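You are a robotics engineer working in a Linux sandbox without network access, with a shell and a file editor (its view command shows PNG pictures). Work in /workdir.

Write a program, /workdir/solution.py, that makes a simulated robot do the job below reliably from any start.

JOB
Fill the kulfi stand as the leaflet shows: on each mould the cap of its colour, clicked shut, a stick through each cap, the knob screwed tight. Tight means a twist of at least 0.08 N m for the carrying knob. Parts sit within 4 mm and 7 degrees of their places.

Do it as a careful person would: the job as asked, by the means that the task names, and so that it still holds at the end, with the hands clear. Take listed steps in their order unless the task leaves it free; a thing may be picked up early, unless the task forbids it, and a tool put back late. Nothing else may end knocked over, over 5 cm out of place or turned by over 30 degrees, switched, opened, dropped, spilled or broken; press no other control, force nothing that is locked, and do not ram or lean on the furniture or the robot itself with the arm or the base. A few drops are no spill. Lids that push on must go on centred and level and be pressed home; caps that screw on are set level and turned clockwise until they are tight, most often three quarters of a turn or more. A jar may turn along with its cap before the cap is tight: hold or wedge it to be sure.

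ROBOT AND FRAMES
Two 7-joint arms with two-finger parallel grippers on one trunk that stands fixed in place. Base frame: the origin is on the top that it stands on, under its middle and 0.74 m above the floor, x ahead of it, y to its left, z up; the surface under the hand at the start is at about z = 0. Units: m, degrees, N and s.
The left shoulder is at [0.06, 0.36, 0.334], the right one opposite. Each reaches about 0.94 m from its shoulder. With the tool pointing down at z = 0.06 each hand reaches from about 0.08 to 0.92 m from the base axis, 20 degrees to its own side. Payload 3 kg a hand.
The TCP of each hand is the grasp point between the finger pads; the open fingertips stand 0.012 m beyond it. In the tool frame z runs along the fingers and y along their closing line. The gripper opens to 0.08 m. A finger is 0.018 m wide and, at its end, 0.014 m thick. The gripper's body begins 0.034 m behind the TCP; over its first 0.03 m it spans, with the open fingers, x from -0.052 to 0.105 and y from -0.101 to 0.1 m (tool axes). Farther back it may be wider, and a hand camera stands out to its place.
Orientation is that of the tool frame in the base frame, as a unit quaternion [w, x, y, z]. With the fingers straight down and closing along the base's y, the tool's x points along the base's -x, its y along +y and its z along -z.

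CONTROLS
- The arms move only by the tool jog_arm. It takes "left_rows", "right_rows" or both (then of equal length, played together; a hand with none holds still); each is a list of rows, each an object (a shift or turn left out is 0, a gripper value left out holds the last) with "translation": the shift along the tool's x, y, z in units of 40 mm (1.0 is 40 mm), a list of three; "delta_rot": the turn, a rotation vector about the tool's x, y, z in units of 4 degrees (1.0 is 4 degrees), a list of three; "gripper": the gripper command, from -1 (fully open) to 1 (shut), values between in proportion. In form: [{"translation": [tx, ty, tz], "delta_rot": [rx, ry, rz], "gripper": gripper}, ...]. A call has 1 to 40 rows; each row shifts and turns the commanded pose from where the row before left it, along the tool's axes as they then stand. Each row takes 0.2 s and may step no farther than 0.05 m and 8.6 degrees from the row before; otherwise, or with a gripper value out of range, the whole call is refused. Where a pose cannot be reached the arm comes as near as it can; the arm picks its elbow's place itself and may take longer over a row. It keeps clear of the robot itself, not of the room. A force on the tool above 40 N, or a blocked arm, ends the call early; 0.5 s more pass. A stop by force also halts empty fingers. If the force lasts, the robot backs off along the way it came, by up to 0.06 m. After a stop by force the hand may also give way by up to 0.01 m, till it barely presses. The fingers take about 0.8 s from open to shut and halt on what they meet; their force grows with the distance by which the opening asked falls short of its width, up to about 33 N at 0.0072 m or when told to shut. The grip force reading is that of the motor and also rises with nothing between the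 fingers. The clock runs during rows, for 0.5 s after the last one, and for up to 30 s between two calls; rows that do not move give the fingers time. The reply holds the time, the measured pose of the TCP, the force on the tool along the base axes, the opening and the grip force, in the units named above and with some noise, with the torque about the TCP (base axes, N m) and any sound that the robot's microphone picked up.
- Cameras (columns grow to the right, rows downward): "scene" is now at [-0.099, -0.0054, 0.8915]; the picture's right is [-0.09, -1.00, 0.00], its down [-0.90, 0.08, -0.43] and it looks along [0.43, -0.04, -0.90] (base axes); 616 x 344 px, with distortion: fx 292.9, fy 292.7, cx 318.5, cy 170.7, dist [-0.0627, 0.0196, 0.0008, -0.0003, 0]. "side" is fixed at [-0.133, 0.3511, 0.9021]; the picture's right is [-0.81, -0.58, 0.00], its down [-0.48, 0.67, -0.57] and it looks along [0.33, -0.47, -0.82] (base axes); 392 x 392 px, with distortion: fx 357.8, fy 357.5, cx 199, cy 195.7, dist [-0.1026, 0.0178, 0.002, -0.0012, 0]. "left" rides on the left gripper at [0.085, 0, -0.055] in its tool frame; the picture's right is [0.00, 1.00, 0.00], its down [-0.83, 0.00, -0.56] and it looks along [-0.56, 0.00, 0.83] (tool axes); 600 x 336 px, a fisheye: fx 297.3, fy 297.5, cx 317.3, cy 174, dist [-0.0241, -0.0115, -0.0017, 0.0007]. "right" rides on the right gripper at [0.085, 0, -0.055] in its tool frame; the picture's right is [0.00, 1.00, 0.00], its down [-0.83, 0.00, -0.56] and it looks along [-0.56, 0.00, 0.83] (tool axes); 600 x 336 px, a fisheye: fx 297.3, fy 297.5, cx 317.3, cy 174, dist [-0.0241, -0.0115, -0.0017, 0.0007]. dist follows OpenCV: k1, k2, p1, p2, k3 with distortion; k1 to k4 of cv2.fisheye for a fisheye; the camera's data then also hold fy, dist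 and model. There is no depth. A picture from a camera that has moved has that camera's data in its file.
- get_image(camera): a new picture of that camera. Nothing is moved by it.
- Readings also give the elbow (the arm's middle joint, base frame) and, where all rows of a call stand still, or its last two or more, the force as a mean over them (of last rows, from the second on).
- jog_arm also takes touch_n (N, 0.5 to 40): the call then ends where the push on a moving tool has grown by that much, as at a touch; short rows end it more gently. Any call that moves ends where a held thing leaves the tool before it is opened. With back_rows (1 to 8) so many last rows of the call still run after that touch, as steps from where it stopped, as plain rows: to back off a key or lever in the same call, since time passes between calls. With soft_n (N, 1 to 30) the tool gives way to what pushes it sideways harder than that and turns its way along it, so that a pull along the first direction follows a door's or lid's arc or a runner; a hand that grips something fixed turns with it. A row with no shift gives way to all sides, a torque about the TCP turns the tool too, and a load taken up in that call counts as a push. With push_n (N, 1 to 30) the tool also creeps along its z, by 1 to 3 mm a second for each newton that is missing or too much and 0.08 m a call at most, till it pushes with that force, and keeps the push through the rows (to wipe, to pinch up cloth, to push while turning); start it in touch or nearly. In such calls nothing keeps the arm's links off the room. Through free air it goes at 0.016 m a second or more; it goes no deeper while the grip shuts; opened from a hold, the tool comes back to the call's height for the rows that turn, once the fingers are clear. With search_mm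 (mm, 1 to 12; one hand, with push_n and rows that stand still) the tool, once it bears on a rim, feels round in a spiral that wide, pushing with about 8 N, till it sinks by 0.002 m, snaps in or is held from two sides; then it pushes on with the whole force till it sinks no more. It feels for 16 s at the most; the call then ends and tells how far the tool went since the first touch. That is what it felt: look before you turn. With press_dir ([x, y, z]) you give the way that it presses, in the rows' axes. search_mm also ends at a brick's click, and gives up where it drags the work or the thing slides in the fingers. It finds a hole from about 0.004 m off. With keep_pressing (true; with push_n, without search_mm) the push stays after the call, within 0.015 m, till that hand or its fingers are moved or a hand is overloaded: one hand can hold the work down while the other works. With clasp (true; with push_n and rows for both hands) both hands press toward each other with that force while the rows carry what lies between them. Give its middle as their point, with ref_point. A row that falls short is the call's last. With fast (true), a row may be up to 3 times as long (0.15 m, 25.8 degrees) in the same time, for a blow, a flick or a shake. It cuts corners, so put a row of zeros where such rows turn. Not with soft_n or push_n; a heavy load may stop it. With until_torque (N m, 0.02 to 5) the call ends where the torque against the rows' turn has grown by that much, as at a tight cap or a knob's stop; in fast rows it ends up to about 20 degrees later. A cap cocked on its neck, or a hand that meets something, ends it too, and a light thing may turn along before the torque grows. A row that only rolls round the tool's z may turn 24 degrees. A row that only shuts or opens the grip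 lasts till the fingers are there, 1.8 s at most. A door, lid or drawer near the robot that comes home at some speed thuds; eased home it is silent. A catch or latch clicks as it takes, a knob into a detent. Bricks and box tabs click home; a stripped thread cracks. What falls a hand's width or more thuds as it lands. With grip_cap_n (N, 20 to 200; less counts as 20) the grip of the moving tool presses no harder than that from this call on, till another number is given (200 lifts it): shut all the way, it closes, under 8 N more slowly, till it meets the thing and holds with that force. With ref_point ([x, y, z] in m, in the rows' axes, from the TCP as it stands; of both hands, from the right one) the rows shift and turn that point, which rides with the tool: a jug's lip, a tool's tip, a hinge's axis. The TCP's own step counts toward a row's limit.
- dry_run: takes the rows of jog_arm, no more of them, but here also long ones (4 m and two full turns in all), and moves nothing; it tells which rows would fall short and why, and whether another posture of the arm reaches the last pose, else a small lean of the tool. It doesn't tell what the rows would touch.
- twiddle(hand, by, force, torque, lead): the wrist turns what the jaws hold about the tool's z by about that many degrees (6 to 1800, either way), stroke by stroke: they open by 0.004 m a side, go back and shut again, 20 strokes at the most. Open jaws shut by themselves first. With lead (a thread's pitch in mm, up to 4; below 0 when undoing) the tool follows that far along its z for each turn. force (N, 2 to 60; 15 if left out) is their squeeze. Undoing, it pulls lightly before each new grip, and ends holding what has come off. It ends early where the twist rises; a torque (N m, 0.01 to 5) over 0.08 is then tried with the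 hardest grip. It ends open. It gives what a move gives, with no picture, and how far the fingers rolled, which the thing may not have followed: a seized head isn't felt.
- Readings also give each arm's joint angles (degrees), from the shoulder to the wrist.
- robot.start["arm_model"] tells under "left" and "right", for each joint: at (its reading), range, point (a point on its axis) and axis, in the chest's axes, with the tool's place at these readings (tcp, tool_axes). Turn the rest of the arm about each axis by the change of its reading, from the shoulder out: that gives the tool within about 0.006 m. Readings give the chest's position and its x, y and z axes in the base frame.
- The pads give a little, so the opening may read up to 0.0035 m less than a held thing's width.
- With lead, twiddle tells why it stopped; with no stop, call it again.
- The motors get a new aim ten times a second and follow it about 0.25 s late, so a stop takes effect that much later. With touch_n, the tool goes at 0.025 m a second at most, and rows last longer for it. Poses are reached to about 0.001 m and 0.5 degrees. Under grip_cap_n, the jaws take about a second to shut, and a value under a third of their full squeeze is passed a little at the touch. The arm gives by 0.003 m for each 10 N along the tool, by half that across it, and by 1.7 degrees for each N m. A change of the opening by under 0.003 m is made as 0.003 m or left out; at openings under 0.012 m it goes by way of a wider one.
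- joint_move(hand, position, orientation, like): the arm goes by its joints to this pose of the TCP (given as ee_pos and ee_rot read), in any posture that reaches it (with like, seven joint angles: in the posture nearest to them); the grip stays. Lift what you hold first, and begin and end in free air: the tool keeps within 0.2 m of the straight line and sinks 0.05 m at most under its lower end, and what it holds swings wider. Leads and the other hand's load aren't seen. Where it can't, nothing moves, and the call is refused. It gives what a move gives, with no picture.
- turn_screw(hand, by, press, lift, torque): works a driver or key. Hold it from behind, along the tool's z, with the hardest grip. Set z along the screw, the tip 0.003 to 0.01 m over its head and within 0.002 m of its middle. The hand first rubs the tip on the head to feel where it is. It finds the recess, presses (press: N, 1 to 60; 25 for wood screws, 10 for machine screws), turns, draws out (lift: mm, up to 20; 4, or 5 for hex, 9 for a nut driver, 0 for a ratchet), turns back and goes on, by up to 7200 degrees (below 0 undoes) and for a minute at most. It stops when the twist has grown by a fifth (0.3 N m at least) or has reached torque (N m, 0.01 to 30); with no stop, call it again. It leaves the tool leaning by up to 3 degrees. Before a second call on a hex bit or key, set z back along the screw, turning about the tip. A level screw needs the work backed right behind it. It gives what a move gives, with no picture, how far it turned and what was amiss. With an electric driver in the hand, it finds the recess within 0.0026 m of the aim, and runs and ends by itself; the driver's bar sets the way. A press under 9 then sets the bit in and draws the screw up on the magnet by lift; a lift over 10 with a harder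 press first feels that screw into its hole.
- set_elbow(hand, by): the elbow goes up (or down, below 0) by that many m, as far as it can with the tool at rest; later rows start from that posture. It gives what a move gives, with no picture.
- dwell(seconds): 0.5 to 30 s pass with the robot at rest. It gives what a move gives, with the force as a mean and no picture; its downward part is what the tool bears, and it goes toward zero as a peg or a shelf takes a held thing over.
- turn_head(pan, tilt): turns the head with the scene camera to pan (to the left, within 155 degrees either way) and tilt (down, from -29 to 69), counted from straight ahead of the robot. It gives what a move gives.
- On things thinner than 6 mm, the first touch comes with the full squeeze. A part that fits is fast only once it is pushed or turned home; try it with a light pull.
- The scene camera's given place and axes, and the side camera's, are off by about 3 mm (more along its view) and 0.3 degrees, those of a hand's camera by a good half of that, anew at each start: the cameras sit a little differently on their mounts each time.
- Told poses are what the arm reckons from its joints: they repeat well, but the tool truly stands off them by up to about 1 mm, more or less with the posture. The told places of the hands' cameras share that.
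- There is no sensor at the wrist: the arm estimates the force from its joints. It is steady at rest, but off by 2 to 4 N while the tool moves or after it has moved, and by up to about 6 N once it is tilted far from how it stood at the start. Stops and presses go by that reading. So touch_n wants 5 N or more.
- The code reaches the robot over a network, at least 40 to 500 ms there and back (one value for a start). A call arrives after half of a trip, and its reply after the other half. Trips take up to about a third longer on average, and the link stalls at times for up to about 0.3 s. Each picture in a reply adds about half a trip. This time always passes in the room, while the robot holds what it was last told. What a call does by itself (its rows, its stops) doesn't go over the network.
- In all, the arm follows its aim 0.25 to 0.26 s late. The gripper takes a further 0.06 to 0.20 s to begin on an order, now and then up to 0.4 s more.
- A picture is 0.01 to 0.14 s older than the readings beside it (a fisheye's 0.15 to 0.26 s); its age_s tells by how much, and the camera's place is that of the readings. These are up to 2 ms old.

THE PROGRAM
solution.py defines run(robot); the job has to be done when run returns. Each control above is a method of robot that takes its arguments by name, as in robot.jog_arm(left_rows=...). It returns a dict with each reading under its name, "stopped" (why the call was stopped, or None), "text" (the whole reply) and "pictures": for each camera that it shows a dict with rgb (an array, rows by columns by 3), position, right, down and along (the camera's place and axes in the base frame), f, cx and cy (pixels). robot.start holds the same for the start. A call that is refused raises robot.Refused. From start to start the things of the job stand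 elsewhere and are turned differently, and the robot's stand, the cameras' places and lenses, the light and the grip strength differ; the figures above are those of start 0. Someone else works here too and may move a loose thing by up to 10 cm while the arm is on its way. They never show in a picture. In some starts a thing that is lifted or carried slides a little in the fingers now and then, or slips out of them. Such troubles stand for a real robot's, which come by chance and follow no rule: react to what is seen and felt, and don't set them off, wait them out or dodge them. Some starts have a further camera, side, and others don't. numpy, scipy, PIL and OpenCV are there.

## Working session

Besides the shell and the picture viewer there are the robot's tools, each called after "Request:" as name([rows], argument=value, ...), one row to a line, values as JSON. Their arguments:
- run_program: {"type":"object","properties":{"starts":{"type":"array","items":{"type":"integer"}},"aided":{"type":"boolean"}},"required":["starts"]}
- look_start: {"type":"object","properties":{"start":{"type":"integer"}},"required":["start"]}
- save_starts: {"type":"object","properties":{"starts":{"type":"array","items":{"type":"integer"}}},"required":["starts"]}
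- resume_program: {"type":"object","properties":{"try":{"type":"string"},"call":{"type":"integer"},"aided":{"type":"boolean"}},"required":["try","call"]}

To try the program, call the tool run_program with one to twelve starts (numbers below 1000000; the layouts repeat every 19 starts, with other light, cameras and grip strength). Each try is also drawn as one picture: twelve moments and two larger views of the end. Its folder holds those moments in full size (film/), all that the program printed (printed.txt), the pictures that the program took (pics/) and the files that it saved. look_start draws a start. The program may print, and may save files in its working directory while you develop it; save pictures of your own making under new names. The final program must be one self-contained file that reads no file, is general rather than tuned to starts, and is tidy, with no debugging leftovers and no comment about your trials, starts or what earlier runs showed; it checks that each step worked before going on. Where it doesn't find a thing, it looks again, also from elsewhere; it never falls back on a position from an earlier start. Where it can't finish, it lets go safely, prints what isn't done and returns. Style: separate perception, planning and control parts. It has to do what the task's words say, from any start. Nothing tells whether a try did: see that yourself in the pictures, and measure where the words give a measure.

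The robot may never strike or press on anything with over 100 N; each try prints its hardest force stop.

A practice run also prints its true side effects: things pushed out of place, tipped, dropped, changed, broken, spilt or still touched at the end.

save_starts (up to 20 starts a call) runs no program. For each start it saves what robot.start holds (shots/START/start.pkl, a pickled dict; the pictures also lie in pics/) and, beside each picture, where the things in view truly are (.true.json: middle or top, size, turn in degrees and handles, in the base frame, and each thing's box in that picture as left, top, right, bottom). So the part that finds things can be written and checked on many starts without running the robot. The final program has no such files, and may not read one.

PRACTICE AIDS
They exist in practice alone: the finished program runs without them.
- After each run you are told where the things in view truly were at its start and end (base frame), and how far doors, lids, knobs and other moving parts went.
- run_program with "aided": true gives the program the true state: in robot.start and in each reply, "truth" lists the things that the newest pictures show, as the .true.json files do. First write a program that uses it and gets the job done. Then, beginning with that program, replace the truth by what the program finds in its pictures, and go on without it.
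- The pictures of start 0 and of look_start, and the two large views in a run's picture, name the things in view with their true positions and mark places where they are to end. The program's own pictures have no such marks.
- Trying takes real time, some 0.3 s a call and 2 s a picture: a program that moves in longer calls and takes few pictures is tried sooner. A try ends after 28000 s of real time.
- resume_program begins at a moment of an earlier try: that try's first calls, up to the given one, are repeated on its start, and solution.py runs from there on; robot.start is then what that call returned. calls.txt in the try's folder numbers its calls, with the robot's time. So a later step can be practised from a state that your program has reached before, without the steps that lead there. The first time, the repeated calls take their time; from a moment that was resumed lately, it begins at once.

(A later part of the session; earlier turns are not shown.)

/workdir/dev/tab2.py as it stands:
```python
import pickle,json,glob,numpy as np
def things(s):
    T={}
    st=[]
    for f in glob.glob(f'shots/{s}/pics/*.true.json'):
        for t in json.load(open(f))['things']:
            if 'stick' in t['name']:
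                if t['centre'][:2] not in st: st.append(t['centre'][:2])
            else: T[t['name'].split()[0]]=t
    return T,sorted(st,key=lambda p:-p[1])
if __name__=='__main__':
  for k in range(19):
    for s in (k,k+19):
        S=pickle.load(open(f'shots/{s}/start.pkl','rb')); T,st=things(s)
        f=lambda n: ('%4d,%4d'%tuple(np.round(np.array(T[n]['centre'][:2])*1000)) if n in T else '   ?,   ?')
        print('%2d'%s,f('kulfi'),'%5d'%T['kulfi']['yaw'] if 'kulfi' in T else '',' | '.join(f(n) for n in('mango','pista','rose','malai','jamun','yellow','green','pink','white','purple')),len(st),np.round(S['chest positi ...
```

```bash
cd /workdir; cat src/d_planning.py
```

```text
# ======================================================================================
# Planning: tool poses, the arms' kinematics, clearances, and the choice of a way
# ======================================================================================
# A pose is [x, y, z, yaw, pitch]: at yaw 0 and pitch 0 the fingers point down and the hand's camera is on
# the robot's side; pitch tips the fingers towards the camera's side.

TRAVEL_HEIGHT = 0.31  # of the TCP, where a hand begins and ends a move by the joints
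HOVER_HEIGHT = 0.22   # of the TCP, where an empty hand is clear of all things
CARRY_HEIGHT = 0.185  # of a carried part's foot
LIMIT_MARGIN = 4.0
STRETCHED_ELBOW = 33.0
PARKED = np.array([0.0, -25.0, -70.0, 118.0, 0.0, 85.0, -45.0])
HEAD_POLE = (np.array([0.04, 0.0, 0.0]), np.array([-0.1, 0.0, 0.9]), 0.07)


def turns_about(axis, angles):
    cross = np.cross(np.eye(3), axis)
    angles = np.radians(angles)[..., None, None]
    return np.eye(3) + np.sin(angles) * cross + (1 - np.cos(angles)) * (cross @ cross)


def tool_axes(poses):
    return turns_about(UP, poses[..., 3]) @ np.diag([-1.0, 1.0, -1.0]) @ turns_about([0, 1.0, 0], poses[..., 4])


def pose_of(position, axes):
    return np.r_[position, np.degrees([np.arctan2(-axes[0, 1], axes[1, 1]), np.arctan2(axes[2, 0], -axes[2, 2])])]


def wrap(angle):
    return (angle + 180.0) % 360.0 - 180.0


def at_height(poses, height):
    raised = np.array(poses, float)
    raised[..., 2] = height
    return raised


def distance_to_segment(points, start, end):
    span = end - start
    share = np.clip(((points - start) * span).sum(-1) / (span ** 2).sum(-1), 0, 1)
    return np.linalg.norm(points - start - share[..., None] * span, axis=-1)


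def hand_underside(opening):
    """Points on the lower faces of fingers, gripper body and camera, in the tool's axes."""
    def patch(x0, x1, y0, y1, z0, z1):
        x, y = np.meshgrid(np.linspace(x0, x1, 2 + int((x1 - x0) / 0.009)),
                           np.linspace(y0, y1, 2 + int((y1 - y0) / 0.009)))
        return np.stack([x, y, z0 + (z1 - z0) * (y - y0) / (y1 - y0)], -1).reshape(-1, 3)

    pad = opening / 2
    finger = np.vstack([patch(-0.009, 0.009, pad, pad + 0.014, 0.012, 0.012),
                        patch(-0.01, 0.01, pad + 0.014, pad + 0.034, -0.002, -0.022)])
    return np.vstack([finger, finger * [1, -1, 1], patch(-0.031, 0.031, -0.101, 0.101, -0.034, -0.034),
                      patch(-0.052, -0.036, -0.03, 0.03, -0.034, -0.034),
                      patch(0.04, 0.105, -0.035, 0.035, -0.034, -0.034)])


class Space:
    """What stands in the arms' way: the room, and the things of the job as upright columns (x, y, radius, top)."""

    def __init__(self, bodies=(), stand=None):
        self.columns = [(*body.at(body.shape.height / 2)[:2],
                         body.shape.radius + body.shape.height / 2 * np.hypot(*body.axis[:2]),
                         max(body.foot[2], body.at(body.shape.height)[2]) + body.shape.radius * np.hypot(*body.axis[:2]))
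                        for body in bodies]
        self.rack_edge = 0.48 if stand is None else max(0.48, stand.centre[1] + 0.55)

    def room_gap(self, points):
        """How far points are from the table, the leaning leaflet, the wall, and the rack on the wall to the left."""
        x, y, z = np.moveaxis(points, -1, 0)
        leaflet = np.maximum((0.55 + 0.55 * z - x) * 0.87, z - 0.27)
        rack = np.maximum.reduce([0.41 - x, self.rack_edge - y, 0.28 - z])
        return np.minimum.reduce([z, leaflet, 0.76 - x, rack])

    def column_gap(self, points):
        gap = np.full(points.shape[:-1], 1.0)
        lowest = points[..., 2].min(initial=1.0)
        for x, y, radius, top in self.columns:
            if top > lowest - 0.12:
                beside = np.hypot(points[..., 0] - x, points[..., 1] - y) - radius
                gap = np.minimum(gap, np.maximum(beside, points[..., 2] - top))
        return gap

    def hand_gap(self, poses, opening):
        """How much room the hand has at each pose, and on its way straight down to it."""
        points = poses[:, None, :3] + hand_underside(opening) @ tool_axes(poses).transpose(0, 2, 1)
        return np.minimum(self.column_gap(points), self.room_gap(points + 0.01 * UP)).min(1)


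class Arm:
    """One arm's kinematics, for many postures (joint angles) at once."""

    HAND_CORNERS = np.array([[x, y, z] for z in (-0.04, -0.09) for x, y in
                             ((0.0, -0.085), (0.0, 0.085), (-0.035, 0.0), (0.088, 0.0))] + [[0.0, 0.0, 0.0]])
    NATURAL = np.array([[-100, 100], [-45, 50], [-100, 100], [70, 165], [-150, 150], [-10, 110], [-45, -45]])

    def __init__(self, model, chest):
        self.reference = np.array(model["at"], float)
        self.limits = np.array(model["range"], float)
        self.pivots = np.array(model["point"]) + chest
        self.axes = unit(np.array(model["axis"], float))
        self.tcp = np.array(model["tcp"]) + chest
        self.tool = np.array(model["tool_axes"], float).T
        self.base = self.pivots[0]
        self.neighbours = [HEAD_POLE]

    def frames(self, postures):
        """The joints' pivots and axes, the TCP and the tool's axes."""
        rot, shift = np.tile(np.eye(3), (len(postures), 1, 1)), np.zeros((len(postures), 3))
        pivots, axes = [], []
        for pivot, axis, angle in zip(self.pivots, self.axes, (postures - self.reference).T):
            pivots.append(rot @ pivot + shift)
            axes.append(rot @ axis)
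            rot = rot @ turns_about(axis, angle)
            shift = pivots[-1] - rot @ pivot
        return np.stack(pivots, 1), np.stack(axes, 1), rot @ self.tcp + shift, rot @ self.tool

    def reach(self, postures, poses, steps, any_yaw=False):
        """Moves to the poses by least joint motion, as the robot does; gives the postures and what they miss by."""
        wanted = tool_axes(poses)
        for step in range(steps + 1):
            pivots, axes, tcp, tool = self.frames(postures)
            turn = np.cross(tool, wanted, axis=1)
            error = np.hstack([poses[:, :3] - tcp, turn[..., 2] if any_yaw else turn.sum(2) / 2])
            if step == steps:
                upside_down = (tool[..., 2] * wanted[..., 2]).sum(1) < 0
                return postures, np.abs(error).max(1) + upside_down
            jacobian = np.concatenate([np.cross(axes, tcp[:, None] - pivots), axes], 2)
            gram = jacobian.transpose(0, 2, 1) @ jacobian + 2e-5 * np.eye(6)
            change = np.degrees(jacobian @ np.linalg.solve(gram, error[..., None]))[..., 0]
            postures = postures + change / np.maximum(np.abs(change).max(1, keepdims=True) / 20, 1)

    def way(self, start, end, count):
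        """Poses from start to end (left out: the start), bent round the arm's base."""
        def polar(poses):
            flat = poses[..., :2] - self.base[:2]
            return np.concatenate([np.linalg.norm(flat, axis=-1)[..., None],
                                   np.arctan2(flat[..., 1:], flat[..., :1]), poses[..., 2:]], -1)

        share = np.linspace(0, 1, count + 1)[1:].reshape(-1, *[1] * np.ndim(start))
        way = polar(start) + share * (polar(end) - polar(start))
        way[..., :2] = self.base[:2] + way[..., :1] * np.stack([np.cos(way[..., 1]), np.sin(way[..., 1])], -1)
        return way

    def at_ease(self, poses):
        """The poses, drawn a little towards the arm's base or pushed away from it where they are far or near."""
        flat = poses[..., :2] - self.base[:2]
        radius = np.linalg.norm(flat, axis=-1, keepdims=True)
        eased = np.array(poses, float)
        eased[..., :2] += flat / radius * np.clip(np.clip(radius, 0.36, 0.66) - radius, -0.1, 0.05)
        return eased

    def spheres(self, postures):
        """Spheres that fill the hand, and those that fill the forearm; and the upper arm's capsules."""
        pivots, axes, tcp, tool = self.frames(postures)
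        shoulder, elbow, wrist = (pivots[:, [i]] for i in (0, 3, 5))
        hand = tcp[:, None] + self.HAND_CORNERS @ tool.transpose(0, 2, 1)
        links = np.concatenate([elbow, (elbow + wrist) / 2, (elbow + 3 * wrist) / 4, wrist,
                                wrist + 0.06 * axes[:, [5]], (tcp - 0.18 * tool[..., 2])[:, None]], 1)
        across = 0.065 * axes[:, [1]]
        capsules = [(shoulder * [1, 1, 0], shoulder, 0.075), (shoulder - across, shoulder + across, 0.065),
                    (shoulder, elbow, 0.07)]
        return hand, links, capsules

    def capsules(self, posture):
        """The whole arm in one posture, as capsules (start, end, radius)."""
        hand, links, capsules = self.spheres(posture[None])
        return capsules + [(links[0, 0], links[0, 3], 0.08), (links[0, 3], hand[0, -1], 0.11)]

    def clearance(self, postures, space):
        """How far hand and forearm stay from the rest of the robot and the room, and the forearm from the things."""
        hand, links, own = self.spheres(postures)
        gaps = [np.minimum(space.room_gap(links), space.column_gap(links)) - 0.062, space.room_gap(hand[:, 4:8]) - 0.02]
        for start, end, radius in own + self.neighbours:
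            gaps.append(distance_to_segment(hand, start, end) - radius - 0.022)
        for start, end, radius in own[:2] + self.neighbours:
            gaps.append(distance_to_segment(links, start, end) - radius - 0.058)
        return np.concatenate(gaps, 1).min(1)

    def strain(self, postures, space):
        """A cost that grows near the joints' limits and where clearance is short; infinite beyond."""
        gap = self.clearance(postures, space)
        slack = np.minimum(postures - self.limits[:, 0], self.limits[:, 1] - postures)
        slack[:, 3] = np.minimum(slack[:, 3], postures[:, 3] - STRETCHED_ELBOW)
        cost = np.exp(-gap / 0.015) + np.exp(-(slack.min(1) - LIMIT_MARGIN) / 5)
        return np.where((gap > 0) & (slack.min(1) > LIMIT_MARGIN), cost, np.inf)

    def follow(self, postures, start, end, space):
        """Plays the ways from start to end; gives the last postures and each way's worst strain."""
        span = np.abs(end - start).max(0) / [0.04, 0.04, 0.04, 15.0, 15.0]
        postures, worst = postures.copy(), np.zeros(len(postures))
        for poses in self.way(start, end, int(span.max()) + 2):
            live = np.isfinite(worst)
            postures[live], miss = self.reach(postures[live], poses[live], 3)
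            worst[live] = np.where(miss < 0.002, np.maximum(worst[live], self.strain(postures[live], space)), np.inf)
        return postures, worst

    def postures_at(self, poses):
        """A spread of postures for each of the poses, which share their position; and which pose each is for."""
        seeds = np.random.default_rng(1).uniform(*self.NATURAL.T, (240, 7))
        seeds[:120, [2, 4]] *= 0.3
        tipped = np.repeat(poses[:1], len(seeds), 0)
        tipped[:, 3:] = poses[np.arange(len(seeds)) % len(poses), 3:]
        seeds, miss = self.reach(seeds, tipped, 25, any_yaw=True)
        seeds = seeds[(miss < 0.05) & (seeds[:, 3] > 25)]
        seeds = seeds[np.argsort(np.abs(seeds[:, [2, 4]]).sum(1))]
        seeds = seeds[np.sort(np.unique(np.round(seeds[:, [0, 2, 4]] / 22), axis=0, return_index=True)[1])][:60]
        index = np.tile(np.arange(len(poses)), len(seeds))
        postures = np.repeat(seeds, len(poses), 0)
        _, axes, _, tool = self.frames(postures)
        wanted = tool_axes(poses[index])[..., 1]
        roll = np.arctan2((np.cross(tool[..., 1], wanted) * axes[:, 6]).sum(1), (tool[..., 1] * wanted).sum(1))
        middle = self.limits[6].mean()
        postures[:, 6] = middle + wrap(postures[:, 6] + np.degrees(roll) - middle)
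        postures, miss = self.reach(postures, poses[index], 8)
        return postures[miss < 0.001], index[miss < 0.001]


def awkwardness(postures):
    """A small cost for an elbow or a wrist that is swung aside."""
    return (postures[:, 2] / 100) ** 2 + (postures[:, 4] / 200) ** 2


@dataclass
class Plan:
    """How one hand gets to a pose: the posture to travel to, and what that and all that follows costs."""
    hand: str
    pose: np.ndarray
    posture: np.ndarray
    cost: float


def plan_carries(arm, postures, starts, ends, costs, space):
    """For each start, the best of the end poses (each kept at the start's pitch) to go over to and sink to.

    Gives those poses, with the yaw unwrapped the way the hand is to turn, and the ways' costs.
    """
    each = 2 * len(ends)
    postures, starts = np.repeat(postures, each, 0), np.repeat(starts, each, 0)
    goals = np.tile(np.repeat(ends, 2, 0), (len(starts) // each, 1))
    turn = wrap(goals[:, 3] - starts[:, 3])
    turn[1::2] -= 360 * np.sign(turn[1::2] + 1e-9)
    goals[:, 3] = starts[:, 3] + turn
    over = at_height(goals, starts[:, 2])
    total = np.tile(np.repeat(costs, 2), len(starts) // each) + np.abs(turn) / 500
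    live = np.abs(turn) < 290
    total[~live] = np.inf
    postures, across = arm.follow(postures[live], starts[live], over[live], space)
    postures, down = arm.follow(postures, over[live], goals[live], space)
    total[live] += across + down + awkwardness(postures)
    best = total.reshape(-1, each).argmin(1) + np.arange(0, len(total), each)
    return goals[best], total[best]


def plan_approaches(hand, arm, poses, costs, space, onward=None):
    """Plans for coming straight down to one of the poses, best first.

    onward(postures, poses) gives the cost of what is to follow from there.
    """
    postures, index = arm.postures_at(poses)
    cost = costs[index] + awkwardness(postures) + arm.strain(postures, space)
    keep = np.argsort(cost)[:min(700, np.isfinite(cost).sum())]
    if not len(keep):
        return []
    postures, poses, cost = postures[keep], poses[index[keep]], cost[keep]
    over = at_height(poses, HOVER_HEIGHT)
    entries, rise = arm.follow(postures, poses, over, space)
    entries, leave = arm.follow(entries, over, arm.at_ease(at_height(poses, TRAVEL_HEIGHT)), space)
    cost = cost + np.maximum(rise, leave)
    keep = np.argsort(cost)[:min(300, np.isfinite(cost).sum())]
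    if onward and len(keep):
        cost[keep] += onward(postures[keep], poses[keep])
    return [Plan(hand, poses[i], entries[i], cost[i]) for i in sorted(keep, key=cost.__getitem__) if cost[i] < np.inf]


def plan_travel(arm, start, goal, space):
    """Postures, a short hop apart, that take an arm from start to goal high above the work; None if there are none."""
    def drawn_in(posture):
        swing = np.clip(posture[0] + 0.8 * posture[2], -80, 60)
        return np.r_[max(swing, 0), -58, min(swing, 0), 146, 0, 88, posture[6]]

    def room(postures):
        hand = arm.spheres(postures)[0]
        return min(hand[..., 2].min() - 0.215, space.room_gap(hand).min() - 0.03, arm.clearance(postures, space).min())

    least = min(0.0, room(start[None]) - 0.002)
    for stops in ([], [drawn_in((start + goal) / 2)], [drawn_in(start)], [drawn_in(goal)],
                  [drawn_in(start), drawn_in(goal)]):
        route = [start, *stops, goal]
        legs = [np.linspace(a, b, 25) for a, b in zip(route, route[1:])]
        if room(np.vstack(legs)) > least:
            hops = []
            for leg in legs:
                tcp = arm.frames(leg)[2]
                bow = distance_to_segment(tcp, tcp[0], tcp[-1] + 1e-6).max()
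                sag = min(tcp[0, 2], tcp[-1, 2]) - tcp[:, 2].min()
                count = int(np.sqrt(max(bow / 0.12, sag / 0.03))) + 1
                hops += list(np.linspace(leg[0], leg[-1], count + 1)[1:])
            return hops
    return None


def pose_for(grip, foot, yaw):
    """The pose at which a part (grip: where it is in the tool's axes) stands upright with its foot at that point."""
    pose = np.array([0.0, 0.0, 0.0, yaw, np.degrees(np.arctan2(grip.axis[0], -grip.axis[2]))])
    pose[:3] = foot - tool_axes(pose) @ grip.foot
    return pose


def grasp_poses(kind, body, yaws, pitch):
    """Poses that take an upright part; a tipped hand holds it higher, for its fingers' corners to clear the floor."""
    point = body.at(kind.grasp + 0.009 * abs(np.sin(np.radians(pitch))))
    return np.array([[*point, yaw, pitch] for yaw in yaws])


@dataclass
class Aim:
    """Where a part's foot is to go, the hand's yaws that may put it there, and a cost for each."""
    foot: np.ndarray
    yaws: np.ndarray
    costs: np.ndarray

    def poses(self, kind, grip, space):
        """The poses that have the held part there with room for the hand to let go, and their costs."""
        poses = np.array([pose_for(grip, self.foot, wrap(yaw)) for yaw in self.yaws])
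        roomy = space.hand_gap(poses, kind.opening) > 0.002
        return poses[roomy], self.costs[roomy]


def aim_at_rest(foot):
    return Aim(foot, np.arange(0.0, 360.0, 36.0), np.zeros(10))


def aim_at_home(kind, colour, scene):
    """At a ring the hand keeps its camera outside, where the post is not in its way."""
    foot = scene.home(kind, colour).foot
    if kind is KNOBS:
        return aim_at_rest(foot)
    return Aim(foot, scene.stand.bearing(colour) + np.array([180.0, 168.0, 192.0]), np.array([0.0, 0.3, 0.3]))


def carrying(poses, kind):
    """The poses raised so far that a held part clears all that stands on the table."""
    return at_height(poses, CARRY_HEIGHT + kind.grasp)


def plan_pick(arms, space, kind, body, aim, in_use):
    """The best plan for taking a part so that it can be brought to the aim; None if there is none."""
    plans = []
    for pitch in (0.0, -14.0, 14.0, -26.0, 26.0):
        poses = grasp_poses(kind, body, np.arange(-180.0, 180.0, 15.0), pitch)
        gaps, axes = space.hand_gap(poses, kind.opening), tool_axes(poses[0])
        ends, costs = aim.poses(kind, body.moved((axes.T, -axes.T @ poses[0, :3])), space)
        if not len(ends) or gaps.max() < 0.004:
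            continue
        for hand in sorted(arms, key=lambda side: side != in_use):
            arm = arms[hand]

            def onward(postures, starts):
                postures, lift = arm.follow(postures, starts, carrying(starts, kind), space)
                return lift + plan_carries(arm, postures, carrying(starts, kind), ends, costs, space)[1]

            extra = 2 * np.exp(-gaps / 0.008) + abs(pitch) / 10 + 0.8 * (hand != in_use)
            plans += plan_approaches(hand, arm, poses[gaps >= 0.004], extra[gaps >= 0.004], space, onward)[:1]
            if plans and min(plan.cost for plan in plans) < 1.2 + abs(pitch) / 10:
                break
        if plans and min(plan.cost for plan in plans) < 2.6 + abs(pitch) / 10:
            break
    return min(plans, key=lambda plan: plan.cost, default=None)


def plan_view(arm, place, space):
    """A posture with the hand at the place and its camera looking about straight down; None if there is none."""
    poses = np.array([[*place, yaw, 29.0] for yaw in (0.0, -20.0, 20.0)])
    postures, index = arm.postures_at(poses)
    cost = arm.strain(postures, space) + awkwardness(postures) + (index > 0) if len(index) else [np.inf]
    return postures[np.argmin(cost)] if np.isfinite(cost).any() else None
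```

```bash
cd /workdir; cat src/e_control.py src/f_job.py dev/harness.py
```

```text
# ======================================================================================
# Control: one hand's moves, grip and pictures
# ======================================================================================

FULL_OPENING = 0.08


class Trouble(Exception):
    """A step did not work out."""


class Hand:
    """Drives one arm and keeps its latest readings."""

    def __init__(self, robot, side, readings):
        self.robot, self.side, self.readings = robot, side, readings
        self.arm = Arm(robot.start["arm_model"][side], np.array(robot.start["chest position"]))
        self.mount = CAMERA_MOUNT
        self.commanded = None  # the TCP and axes that the arm was last told, where they are known
        self.sounds = []

    def call(self, control, **arguments):
        try:
            reply = getattr(self.robot, control)(**arguments)
        except self.robot.Refused as refusal:
            raise Trouble(f"{control} was refused: {refusal}") from refusal
        self.readings.update(reply)
        if reply.get("heard"):
            self.sounds.append(str(reply["heard"]))
        return reply

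    def reading(self, name):
        return np.array(self.readings[f"{self.side}_{name}"], float)

    @property
    def axes(self):
        return Rotation.from_quat(np.roll(self.reading("ee_rot"), -1)).as_matrix()

    @property
    def pose(self):
        return pose_of(self.reading("ee_pos"), self.axes)

    @property
    def posture(self):
        return self.reading("joint angles")

    @property
    def opening(self):
        return float(self.reading("gripper_width"))

    def jog(self, rows, **options):
        return self.call("jog_arm", **{f"{self.side}_rows": rows}, **options)

    def play(self, poses, **options):
        """Jogs through the poses; tells whether something stopped it."""
        position, axes = self.commanded or (self.pose[:3], self.axes)
        rows = []
        for pose, next_axes in zip(poses, tool_axes(poses)):
            turn = Rotation.from_matrix(axes.T @ next_axes).as_rotvec(degrees=True)
            rows.append({"translation": ((pose[:3] - position) @ axes / 0.04).tolist(),
                         "delta_rot": (turn / 4).tolist()})
            position, axes = pose[:3], next_axes
        stopped = bool(self.jog(rows, **options)["stopped"])
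        self.commanded = None if stopped else (position, axes)
        return stopped

    def move(self, goal, step=0.035, turn=0.0, **options):
        """Moves to the pose, turning the way that is nearest to turn; tells whether something stopped it."""
        for _ in range(2):
            start, goal = self.pose, np.array(goal, float)
            goal[3] = start[3] + turn + wrap(goal[3] - start[3] - turn)
            span = goal - start
            count = int(max(1.15 * np.linalg.norm(span[:3]) / step, np.linalg.norm(span[3:]) / 7.0)) + 1
            for poses in np.array_split(self.arm.way(start, goal, count), count // 41 + 1):
                if self.play(poses, **options):
                    return True
            miss = np.linalg.norm(self.pose[:3] - goal[:3])
            if miss < 0.002 and abs(wrap(self.pose[3] - goal[3])) < 1.5:
                return False
            self.commanded, turn = None, 0.0
        if miss > 0.004 or abs(wrap(self.pose[3] - goal[3])) > 3:
            raise Trouble(f"the {self.side} hand fell short of its aim")
        return False

    def travel(self, posture, space):
        """Takes the posture, by the joints and high above the work."""
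        if np.abs(self.posture - posture).max() < 3:
            return
        if self.pose[2] < TRAVEL_HEIGHT - 0.02:
            self.move(self.arm.at_ease(at_height(self.pose, TRAVEL_HEIGHT)))
        hops = plan_travel(self.arm, self.posture, posture, space)
        if hops is None:
            raise Trouble(f"no free way for the {self.side} arm")
        _, _, positions, axes = self.arm.frames(np.array(hops))
        self.commanded = None
        for like, position, quaternion in zip(hops, positions, Rotation.from_matrix(axes).as_quat()):
            if self.call("joint_move", hand=self.side, position=position.tolist(),
                         orientation=np.roll(quaternion, 1).tolist(), like=like.tolist())["stopped"]:
                raise Trouble(f"the {self.side} arm was stopped on its way")
        self.commanded = positions[-1], axes[-1]

    def rise(self, height):
        if self.pose[2] < height - 0.002 and self.move(at_height(self.pose, height)):
            raise Trouble(f"the {self.side} hand was stopped as it rose")

    def press(self, force, seconds, **options):
        """Presses straight down with that force."""
        self.jog([{}] * round(seconds / 0.2), push_n=force, press_dir=(-UP @ self.axes).tolist(), **options)
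        self.commanded = None

    def screw(self, angle, torque):
        """Turns what lies between the jaws down a fine thread; tells whether it has come tight."""
        reply = self.call("twiddle", hand=self.side, by=angle, force=20, torque=torque, lead=1.0)
        self.commanded = None
        return "torque asked" in (reply["stopped"] or "")

    def grip(self, opening):
        self.jog([{"gripper": float(np.clip(1 - 2 * opening / FULL_OPENING, -1, 1))}])

    def look(self):
        """A picture of the hand's camera, taken at rest."""
        self.call("dwell", seconds=0.5)
        picture = self.call("get_image", camera=self.side)["pictures"][self.side]
        return View(picture, self.reading("ee_pos"), self.opening, self.mount)


# ======================================================================================
# The job
# ======================================================================================

SURVEY_PLACES = np.array([[0.39, 0.07, 0.35], [0.29, 0.21, 0.35], [0.39, 0.33, 0.35]])  # of the left hand
SURVEY_SHIFTS = np.array([[0.0, 0.0, 0.0], [-0.04, 0.05, -0.03], [0.03, -0.04, 0.03]])
GUARD = 7.0       # N: the push at which a careful move ends
TIGHT = 0.15      # N m
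ATTEMPTS = 5


def lifted(pose, by):
    return at_height(pose, pose[2] + by)


class Job:
    """Takes the parts to the stand one by one, with one hand at a time."""

    def __init__(self, robot):
        readings = dict(robot.start)
        self.hands = {side: Hand(robot, side, readings) for side in HANDS}
        self.arms = {side: hand.arm for side, hand in self.hands.items()}
        for side, other in (HANDS, HANDS[::-1]):
            self.arms[side].neighbours += self.arms[other].capsules(PARKED)
        self.hand = self.hands["right"]
        self.scene = Scene()
        self.surveys = 0
        self.held = None  # the part in the hand, with its body in the tool's axes
        self.done = []

    def space(self, without=None):
        return Space(self.scene.assembly() + self.scene.loose_bodies(without), self.scene.stand)

    # ---- looking about

    def get_ready(self):
        for hand in self.hands.values():
            hand.rise(0.34)
            mount, support = find_mount(hand.look())
            if support > 0.4:
                hand.mount = mount

    def use(self, side):
        """Parks the other arm."""
        self.hands[HANDS[1 - HANDS.index(side)]].travel(PARKED, self.space())
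        self.hand = self.hands[side]

    def survey(self):
        """Looks over the whole table with both hands, each time from other places."""
        places, views = SURVEY_PLACES + SURVEY_SHIFTS[self.surveys % len(SURVEY_SHIFTS)], []
        self.surveys += 1
        for side in sorted(HANDS, key=lambda side: side != self.hand.side):
            self.use(side)
            for place in places[::-1] if views else places:
                posture = plan_view(self.hand.arm, place * [1, 1 if side == "left" else -1, 1], self.space())
                if posture is not None:
                    self.hand.travel(posture, self.space())
                    views.append(self.hand.look())
        self.scene.take_survey(views)

    # ---- taking and carrying

    def held_body(self):
        return self.held.body.moved((self.hand.axes, self.hand.pose[:3]))

    def hold(self, part, body, axes, tcp):
        self.held = replace(part, body=body.moved((axes.T, -axes.T @ tcp)))

    def check_grip(self):
        if abs(self.hand.opening - self.held.kind.width) > 0.003:
            raise Trouble(f"the {self.held.kind.name} is not between the fingers")

    def approach(self, plan, opening, space):
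        """Brings the planned hand over its pose, with the jaws so far open."""
        self.use(plan.hand)
        self.hand.travel(plan.posture, space)
        self.hand.grip(opening)
        if self.hand.move(at_height(plan.pose, HOVER_HEIGHT)):
            raise Trouble("the hand met something on its way")

    def pick(self, part, plan):
        kind, pose = part.kind, plan.pose
        self.approach(plan, kind.opening, self.space())
        for above in (0.04, 0.0):
            if not self.scene.track_part(self.hand.look(), part):
                raise Trouble(f"the {part.colour} {kind.name} is not where it was")
            pose = at_height(grasp_poses(kind, part.body, [pose[3]], pose[4])[0], plan.pose[2])
            if self.hand.move(lifted(pose, above), **({} if above else {"touch_n": GUARD})):
                raise Trouble(f"the hand met something at the {part.colour} {kind.name}")
        self.scene.loose.remove(part)
        self.scene.vacated.append(part.body.foot)
        self.hand.grip(0.0)
        self.hold(part, part.body, self.hand.axes, self.hand.pose[:3])
        self.held.body.foot[1] = 0.0
        self.check_grip()

    def carry(self, aim):
        """Lifts the held part and takes it over the aim."""
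        hand, kind, space = self.hand, self.held.kind, self.space()
        hand.rise(carrying(hand.pose, kind)[2])
        self.check_grip()
        ends, costs = aim.poses(kind, self.held.body, space)
        goals, costs = plan_carries(hand.arm, hand.posture[None], hand.pose[None], ends, costs, space) if len(ends) \
            else (None, [np.inf])
        if not np.isfinite(costs[0]):
            raise Trouble(f"no way to carry the {kind.name}")
        if hand.move(at_height(goals[0], hand.pose[2]), turn=goals[0, 3] - hand.pose[3]):
            raise Trouble(f"the {kind.name} was stopped on its way")
        self.check_grip()

    def look_at_held(self):
        """Sees how the part sits between the fingers."""
        view = self.hand.look()
        self.check_grip()
        body = track_held(view, self.held.body.moved((view.tool, view.tcp)))
        if body is None:
            raise Trouble(f"the held {self.held.kind.name} can't be made out")
        self.hold(self.held, body, view.tool, view.tcp)
        return view, body

    def release(self):
        self.hand.grip(self.held.kind.opening)
        self.held = None

    # ---- fitting

    def line_up(self, colour, receiver, mouth):
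        """Brings the held part's foot close over the mouth (a height) of what is to receive it.

        receiver() gives that body, or None for the stand as a whole. Gives the pose that has the part home.
        """
        kind = self.held.kind
        for attempt in range(4):
            view, body = self.look_at_held()
            if not self.scene.track_stand(view, [body]):
                raise Trouble("the stand is not where it was")
            foot = self.scene.home(kind, colour).foot
            if receiver() and attempt:
                found, support = self.scene.locate(view, receiver(), [body])
                if support >= LEAST_SUPPORT:
                    foot[:2] = found.foot[:2]
            home = pose_for(self.held.body, foot, self.hand.pose[3])
            if self.hand.move(lifted(home, mouth + 0.014 - kind.seat)):
                raise Trouble(f"the {kind.name} met something over the stand")
            if attempt and np.linalg.norm((foot - body.foot)[:2]) < 0.0015:
                break
        return home

    def height_of_held(self):
        return self.held_body().foot[2]

    def feel_down(self, pose, slowly_from=0.008):
        """Sinks to a little below the pose, ending at a touch; tells whether there was one."""
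        if self.hand.pose[2] > pose[2] + slowly_from + 0.002 and self.hand.move(lifted(pose, slowly_from), touch_n=GUARD):
            return True
        return self.hand.move(lifted(pose, -0.004), step=0.002, touch_n=GUARD)

    def fit_mould(self, colour):
        home = self.line_up(colour, lambda: None, RING.height)
        self.feel_down(home, 0.012)
        if self.height_of_held() > MOULDS.seat + 0.0025:
            self.hand.press(8, 2, search_mm=3)
        self.check_grip()
        if abs(self.height_of_held() - MOULDS.seat) > 0.003:
            raise Trouble(f"the {colour} mould did not go home")
        self.release()

    def fit_cap(self, colour):
        mould = lambda: self.scene.home(MOULDS, colour)
        home = self.line_up(colour, mould, MOULDS.seat + MOULD.height)
        self.hand.sounds.clear()
        self.feel_down(home, 0.014)
        self.hand.press(12, 1.6)
        if self.height_of_held() > CAPS.seat + 0.005:
            self.hand.press(12, 2, search_mm=3)
        self.check_grip()
        if self.height_of_held() > CAPS.seat + 0.005:
            raise Trouble(f"the {colour} cap did not go on")
        self.release()
        top = np.r_[self.hand.pose[:2], CAPS.seat + CAPS.rim[0] + 0.012, self.hand.pose[3], 0.0]
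        self.hand.move(lifted(top, 0.008))
        self.hand.grip(0.023)
        self.feel_down(top)
        self.hand.press(30, 2.4)

    def fit_knob(self, colour):
        post = lambda: upright(POST, self.scene.stand.centre)
        home = self.line_up(colour, post, POST.height)
        self.feel_down(lifted(home, 0.006), 0.010)
        if self.height_of_held() > POST.height - 0.003:
            self.hand.press(8, 2, search_mm=3)
        self.check_grip()
        if self.height_of_held() > POST.height - 0.003:
            raise Trouble("the knob did not go onto the stud")
        head = self.held_body().at(KNOBS.grasp)
        self.release()
        self.hand.move([*head, self.hand.pose[3], 0.0])
        for _ in range(6):
            if self.hand.screw(900, TIGHT):
                break

    def fit_stick(self, colour):
        cap = lambda: self.scene.home(CAPS, colour)
        mouth = CAPS.seat + CAP.height
        home = self.line_up(colour, cap, mouth)
        if self.feel_down(lifted(home, mouth - 0.006 - STICKS.seat), 0.010):
            raise Trouble("the stick missed the hole")
        self.feel_down(home)
        self.check_grip()
        if abs(self.height_of_held() - STICKS.seat) > 0.004:
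            raise Trouble(f"the stick did not go home")
        self.release()

    def take_step(self, kind, colour):
        aim = aim_at_home(kind, colour, self.scene)
        parts = self.scene.candidates(kind, colour)
        if not parts:
            raise Trouble(f"no {kind.name} for the {colour} place is to be seen")
        part = parts[0]
        plan = plan_pick(self.arms, self.space(part), kind, part.body, aim, self.hand.side)
        if plan is None:
            raise Trouble(f"no way to take the {part.colour} {kind.name}")
        self.pick(part, plan)
        self.carry(aim)
        {MOULDS: self.fit_mould, CAPS: self.fit_cap, KNOBS: self.fit_knob, STICKS: self.fit_stick}[kind](colour)
        self.scene.fitted.append((kind, colour))
        self.leave()
        view = self.hand.look()
        self.scene.track_stand(view)

    def leave(self):
        self.hand.rise(HOVER_HEIGHT)

    def recover(self):
        self.hand.grip(0.07)
        self.held = None
        self.hand.rise(HOVER_HEIGHT)
        self.survey()

    def do(self):
        self.get_ready()
        self.use("left")
        self.survey()
        for kind, colour in STEPS:
            for _ in range(2):
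                try:
                    self.take_step(kind, colour)
                    break
                except Trouble as trouble:
                    print(f"{colour} {kind.name}: {trouble}")
                    if self.held:
                        return
                    self.recover()
            else:
                return
        self.hand.travel(PARKED, self.space())


def run(robot):
    Job(robot).do()


# ---- development harness ----
import pickle, sys, traceback
np.set_printoptions(precision=4, suppress=True, linewidth=220)
LOG=[]; TAG=['']; TRACE=open('trace.txt','w',buffering=1); NCALL=[0]; TRUTH={}; JOB=[None]
def T_(s): TRACE.write(s+'\n')
_look=Hand.look; _call=Hand.call
def look(self):
    v=_look(self); p=dict(self.readings['pictures'][self.side]); p['cam']=self.side; p['mount']=self.mount
    f=sys._getframe(1); p['tag']=TAG[0]+' '+f.f_code.co_name+'<'+f.f_back.f_code.co_name
    p['read']={k:x for k,x in self.readings.items() if k not in('pictures','arm_model','text')}; LOG.append(p); v.index=len(LOG)-1
    j=JOB[0]
    if j: 
        import copy
        sc=j.scene; B=lambda b:(b.foot.copy(),b.axis.copy())
        p['scene']=dict(stand=None if sc.stand is None else (sc.stand.centre.copy(),sc.stand.angle),loose=[(q.kind.name,q.colour,*B(q.body)) for q in sc.loose],fitted=[(k.name,c) for k,c in sc.fitted],held=None if not j.held else (j.held.kind.name,j.held.colour,*B(j.held.body)))
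    T_(f'   picture {len(LOG)-1} {p["tag"]}')
    for t in self.readings.get('truth',[]):
        if 'stick' in t['name']:
            if t['tilt']>4: T_(f"      truth: stick {t['centre']} tilt {t['tilt']}")
            continue
        o=TRUTH.get(t['name']); TRUTH[t['name']]=t
        if o and (np.abs(np.array(o['centre'])-t['centre']).max()>0.0015 or abs(o['tilt']-t['tilt'])>1): T_(f"      truth: {t['name']} {o['centre']} -> {t['centre']} tilt {t['tilt']} yaw {t['yaw']}")
    return v
def call(self,control,**a):
    try: r=_call(self,control,**a)
    except Trouble as t:
        T_(f'REFUSED {control} {t}'); raise
    NCALL[0]+=1
    if control not in('dwell','get_image') or r.get('heard'):
        extra=[l[:230] for l in r['text'].split('\n') if not l.startswith(('left_','right_','time_s','chest','head','left joints','right joints'))]
        opt={k:(len(x) if k.endswith('rows') else x) for k,x in a.items() if k not in('hand','position','orientation','like','press_dir')}
        dq=np.abs(self.posture-a['like']).max().round(1) if 'like' in a else ''
        T_(f"{NCALL[0]} t{r.get('time_s')} {self.side[0]} {control[:3]} {' '.join(f'{k[-6:]}={x}' for k,x in opt.items())} {self.pose[:3].round(4)} {self.pose[3:].round(1)} F{self.reading('ft_force')} w{self.opening} q{self.posture.round().astype(int).tolist()} {dq} {extra or ''}".replace(', ',','))
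    return r
Hand.look=look; Hand.call=call
_fit=fit_bodies
def fit_bodies(view,bodies,spread,reach,others=(),pivot=None,frame=np.eye(3)):
    m,s=_fit(view,bodies,spread,reach,others,pivot,frame); b=bodies[0].moved(m); f=sys._getframe(1)
    T_(f"      fit {f.f_code.co_name} n{len(bodies)} r{reach} support {s:.2f} foot {b.foot.round(4)} moved {((b.foot-bodies[0].foot)@frame*1000).round(1)} turn {(Rotation.from_matrix(m[0]).as_rotvec(degrees=True)@frame).round(1)}")
    return m,s
_step=Job.take_step
def take_step(self,kind,colour):
    TAG[0]=colour+'-'+kind.name; T_('== '+TAG[0]); return _step(self,kind,colour)
Job.take_step=take_step
_init=Job.__init__
def init(self,robot): _init(self,robot); JOB[0]=self
Job.__init__=init
_ts=Scene.take_survey
def ts(self,views):
    _ts(self,views); T_(f'   survey: {self.stand} '+' '.join(f'{p.colour}-{p.kind.name}{p.body.foot[:2].round(3)}' for p in self.loose))
Scene.take_survey=ts
_ti=Trouble.__init__
def ti(self,*a): T_('!! '+str(a[0])); Exception.__init__(self,*a)
Trouble.__init__=ti
_play=Hand.play
def play(self,poses,**o):
    known=self.commanded is not None; st=_play(self,poses,**o)
    if not st: ERR.append((known,*(self.pose-poses[-1])))
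    return st
ERR=[]; Hand.play=play
import time as _t; T0=_t.time()
def savelog(): pickle.dump(LOG,open('log.pkl','wb')); np.save('err.npy',np.array(ERR)); T_(f'real {_t.time()-T0:.0f} cpu {_t.process_time():.0f}')
_run=run
def run(robot):
    try: _run(robot)
    finally: savelog()
```

```bash
cd /workdir; for s in 3 5 9; do echo == $s; cat runs/015_start$s/printed.txt | head; grep -n '^==\|^!!' runs/015_start$s/trace.txt | tr '\n' ' '; echo; tail -n 12 runs/015_start$s/trace.txt | cut -c1-260; done; cat dev/t3.py; cat dev/t11.py
```

```text
== 3
purple cap: the left hand fell short of its aim
Traceback (most recent call last):
  File "solution.py", line 1319, in do
    self.take_step(kind, colour)
    ~~~~~~~~~~~~~~^^^^^^^^^^^^^^
  File "solution.py", line 1377, in take_step
    TAG[0]=colour+'-'+kind.name; T_('== '+TAG[0]); return _step(self,kind,colour)
                                                          ~~~~~^^^^^^^^^^^^^^^^^^
  File "solution.py", line 1295, in take_step
    self.pick(part, plan)
22:== yellow-mould 54:== green-mould 87:== pink-mould 120:== white-mould 153:== purple-mould 186:== yellow-cap 231:== green-cap 272:== pink-cap 314:== white-cap 355:== purple-cap 364:!! the left hand fell short of its aim 368:!! no free way for the left arm 
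288 t428.7 l jog t_rows=1 [ 0.2519 -0.3378  0.3096] [-44.9 -14.3] F[-0.5 -0.9 -0.3] w0.0676 q[66,26,12,89,-16,54,40]  
289 t431.7 l jog t_rows=5 [ 0.2782 -0.4335  0.22  ] [-44.7 -14.1] F[ 1.4 -0.7 -1.1] w0.0676 q[52,65,52,52,-57,70,49]  
   picture 53 purple-cap pick<take_step
      fit track_part n1 r10 support 0.53 foot [ 0.2787 -0.4328  0.004 ] moved [0.7 1.2 0. ] turn [0. 0. 0.]
292 t435.0 l jog t_rows=6 [ 0.2781 -0.4327  0.1788] [-44.9 -14.3] F[-0.5  1.  -0.4] w0.0676 q[45,83,82,54,-91,80,54]  ['left hand out of reach,approached as far as the arm can: row 2 (row 2: the arm would meet the other arm; short by 0.012 m and 0.0 degrees)']
293 t435.8 l jog t_rows=4 [ 0.2778 -0.4328  0.1791] [-44.9 -14.3] F[-0.4  1.1 -0.5] w0.0676 q[45,83,82,54,-91,80,54]  ['left hand out of reach,approached as far as the arm can: row 1 (row 1: the arm would meet the other arm; short by 0.03 m and 0.0 degrees)']
!! the left hand fell short of its aim
294 t437.1 l jog t_rows=1 [ 0.2779 -0.4328  0.1791] [-44.9 -14.3] F[-0.2  1.  -0.3] w0.0705 q[45,83,82,54,-91,80,54]  
295 t438.1 l jog t_rows=2 [ 0.2782 -0.4328  0.2201] [-44.9 -14.2] F[ 0.1 -0.3 -0.2] w0.0705 q[46,79,83,52,-88,82,53]  
296 t439.9 l jog t_rows=5 [ 0.2518 -0.3369  0.3103] [-44.9 -14.3] F[-1.5 -0.4 -0.3] w0.0705 q[24,71,94,85,-84,89,64]  
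!! no free way for the left arm
real 489 cpu 30
== 5
pink mould: the right hand was stopped as it rose
23:== yellow-mould 55:== green-mould 91:== pink-mould 107:!! the right hand was stopped as it rose 
87 t151.5 r jog t_rows=1 [0.3467 0.2347 0.3097] [89.8 -0.1] F[ 0.1 -1.4  0.1] w0.0643 q[64,21,0,94,0,66,-26]  
88 t153.3 r jog t_rows=4 [0.3699 0.2821 0.2199] [90.  0.] F[ 1.1 -0.5 -0.3] w0.0643 q[64,35,0,84,0,60,-26]  
   picture 18 pink-mould pick<take_step
      fit track_part n1 r10 support 0.59 foot [0.3718 0.2824 0.004 ] moved [1.8 0.4 0. ] turn [0. 0. 0.]
91 t156.9 r jog t_rows=4 [0.3717 0.2819 0.1232] [89.8 -0.1] F[ 1.2 -0.8 -0.2] w0.0643 q[65,43,-1,86,1,51,-26]  
   picture 19 pink-mould pick<take_step
      fit track_part n1 r10 support 0.50 foot [0.3716 0.2829 0.004 ] moved [-0.2  0.5  0. ] turn [0. 0. 0.]
94 t161.3 r jog t_rows=2 ouch_n=7.0 [0.3714 0.2828 0.0831] [90.  -0.1] F[ 1.7 -0.6 -0.5] w0.0643 q[64,47,0,86,0,47,-26]  
95 t163.3 r jog t_rows=1 [0.3713 0.2828 0.0831] [90.  -0.1] F[ 1.8 -0.6 -0.4] w0.042 q[64,47,0,86,0,47,-26]  
96 t165.0 r jog t_rows=6 [0.3711 0.2827 0.2242] [90.  -0.4] F[ 1.3 -2.1 -0.9] w0.0053 q[64,35,1,84,0,60,-26]  ['stopped in row 5 (right hand): the held thing left the tool; the commanded pose is now the measured one']
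!! the right hand was stopped as it rose
real 149 cpu 12
== 9
yellow cap: no free way for the right arm
Traceback (most recent call last):
  File "solution.py", line 1319, in do
    self.take_step(kind, colour)
    ~~~~~~~~~~~~~~^^^^^^^^^^^^^^
  File "solution.py", line 1377, in take_step
    TAG[0]=colour+'-'+kind.name; T_('== '+TAG[0]); return _step(self,kind,colour)
                                                          ~~~~~^^^^^^^^^^^^^^^^^^
  File "solution.py", line 1295, in take_step
    self.pick(part, plan)
22:== yellow-mould 54:== green-mould 87:== pink-mould 120:== white-mould 153:== purple-mould 187:== yellow-cap 189:!! no free way for the right arm 191:!! no free way for the right arm 
149 t205.8 r jog t_rows=10 ouch_n=7.0 [0.3934 0.0671 0.0945] [-76.4  -0.4] F[ 0.9 -0.3  0.9] w0.0416 q[-19,65,75,122,-75,65,-187]  ["stopped in row 9 (right hand): the force on the tool changed by as much as was asked; the commanded pose now lies on the row's 
150 t207.0 r jog t_rows=1 [0.3934 0.0671 0.0943] [-76.4  -0.4] F[1.1 0.1 1.3] w0.0636 q[-19,65,75,122,-75,65,-187]  
151 t208.6 r jog t_rows=5 [0.3928 0.0677 0.2207] [-76.4  -0.4] F[ 1.8 -0.8 -1. ] w0.0636 q[-25,59,90,122,-63,74,-191]  
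   picture 32 purple-mould take_step<take_step
      truth: jamun mould [0.393, 0.067, 0.113] -> [0.393, 0.066, 0.056] tilt 0 yaw -126.0
      fit track_stand n17 r10 support 0.41 foot [0.4205 0.0076 0.    ] moved [-0.4  0.2  0. ] turn [ 0.   0.  -0.1]
== yellow-cap
154 t212.0 r jog t_rows=3 [0.392  0.0684 0.3104] [-76.4  -0.3] F[ 1.7  1.4 -1.6] w0.0636 q[-28,55,99,117,-55,82,-194]  
!! no free way for the right arm
155 t213.0 r jog t_rows=1 [0.3919 0.0686 0.3101] [-76.4  -0.4] F[ 1.3  1.4 -1. ] w0.0696 q[-28,55,99,117,-55,82,-194]  
!! no free way for the right arm
real 232 cpu 19
from vt import *
from tab2 import things
names=dict(mango=0,pista=1,rose=2,malai=3,jamun=4)
def truth_scene(s):
    T,st=things(s); sc=Scene(); sc.stand=Stand(np.array(T['kulfi']['centre'][:2]),(T['kulfi']['yaw']-90-144)%72+144.)
    for n,k in names.items(): sc.loose.append(Part(MOULDS,COLOURS[k],upright(MOULD,T[n]['centre'],T[n]['foot_top_z'][0])))
    for n in COLOURS: sc.loose.append(Part(CAPS,n,upright(CAP,T[n]['centre'],0.004)))
    y,p=np.array(T['yellow']['centre']),np.array(T['pink']['centre']); sc.loose.append(Part(KNOBS,'black',upright(KNOB,y+0.1035*unit(y-p),0.004)))
    for x in st: sc.loose.append(Part(STICKS,'bamboo',upright(STICK,x,0.004)))
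    return sc
if __name__=='__main__':
  for s in map(int,sys.argv[1:]):
    S=pickle.load(open(f'shots/{s}/start.pkl','rb')); sc=truth_scene(s)
    arms={h:Arm(S['arm_model'][h],np.array(S['chest position'])) for h in HANDS}
    for h,o in(('left','right'),('right','left')): arms[h].neighbours+=arms[o].capsules(PARKED)
    use='right'; out=[]; t=time.time()
    for kind,c in STEPS:
        part=sc.candidates(kind,c)[0]; pl=plan_pick(arms,sc,part,c,use)
        if pl is None: out.append('NONE')
        else: use=pl.hand; out.append('%s%s:%.1f'%(use[0],'%+d'%pl.pose[4] if pl.pose[4] else '',pl.cost))
        sc.loose.remove(part); sc.fitted.append((kind,c))
    print(s,' '.join(out[:5]),'|',' '.join(out[5:10]),'|',out[10],'|',' '.join(out[11:]),'%.0fs'%(time.time()-t),flush=True)
from vt import *
from t3 import truth_scene
for s,n in ((0,5),(16,9),(0,9),(18,10)):
    S=pickle.load(open(f'shots/{s}/start.pkl','rb')); sc=truth_scene(s)
    arms={h:Arm(S['arm_model'][h],np.array(S['chest position'])) for h in HANDS}
    for h,o in(('left','right'),('right','left')): arms[h].neighbours+=arms[o].capsules(PARKED)
    for kind,c in STEPS[:n]: sc.loose.remove(sc.candidates(kind,c)[0]); sc.fitted.append((kind,c))
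    kind,c=STEPS[n]; part=sc.candidates(kind,c)[0]; space=Space(sc.assembly()+sc.loose_bodies(part),sc.stand); print(s,kind.name,c,part.body.foot)
    for pitch in (0,-14,14):
        poses=grasp_poses(kind,part.body,np.arange(-180.,180,15),pitch); gaps=space.hand_gap(poses,kind.opening); axes=tool_axes(poses[0]); grip=part.body.moved((axes.T,-axes.T@poses[0,:3]))
        ends,costs=seat_poses(kind,c,sc.stand,grip,space); print(' pitch',pitch,'ends',len(ends),ends[:1],'gaps',(gaps*1000).round().astype(int).tolist())
        for h,arm in arms.items():
            P=poses[gaps>0.004]
            if not len(P): continue
            q,i=arm.postures_at(P); 
            if not len(q): print('   ',h,'no ik'); continue
            st=arm.strain(q,space); ok=np.isfinite(st); msg=f'ik {len(q)} ok {ok.sum()}'
            if ok.any():
                q,P2=q[ok],P[i[ok]]; _,r=arm.follow(q,P2,at_height(P2,0.3),space); ok=np.isfinite(r); msg+=f' rise {ok.sum()} {r.min():.1f}'
                if ok.any() and len(ends):
                    q,P2=q[ok],P2[ok]; q2,l=arm.follow(q,P2,carrying(P2,kind),space); g,cc=plan_carries(arm,q2,carrying(P2,kind),ends,costs,space); msg+=f' carry {np.isfinite(cc).sum()} {cc.min():.1f} {q[np.argmin(r[ok])].round()}'
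            if len(ends):
                qe,_=arm.postures_at(ends); msg+=' end %.1f'%(arm.strain(qe,space).min() if len(qe) else np.inf)
            print('   ',h,msg)
```

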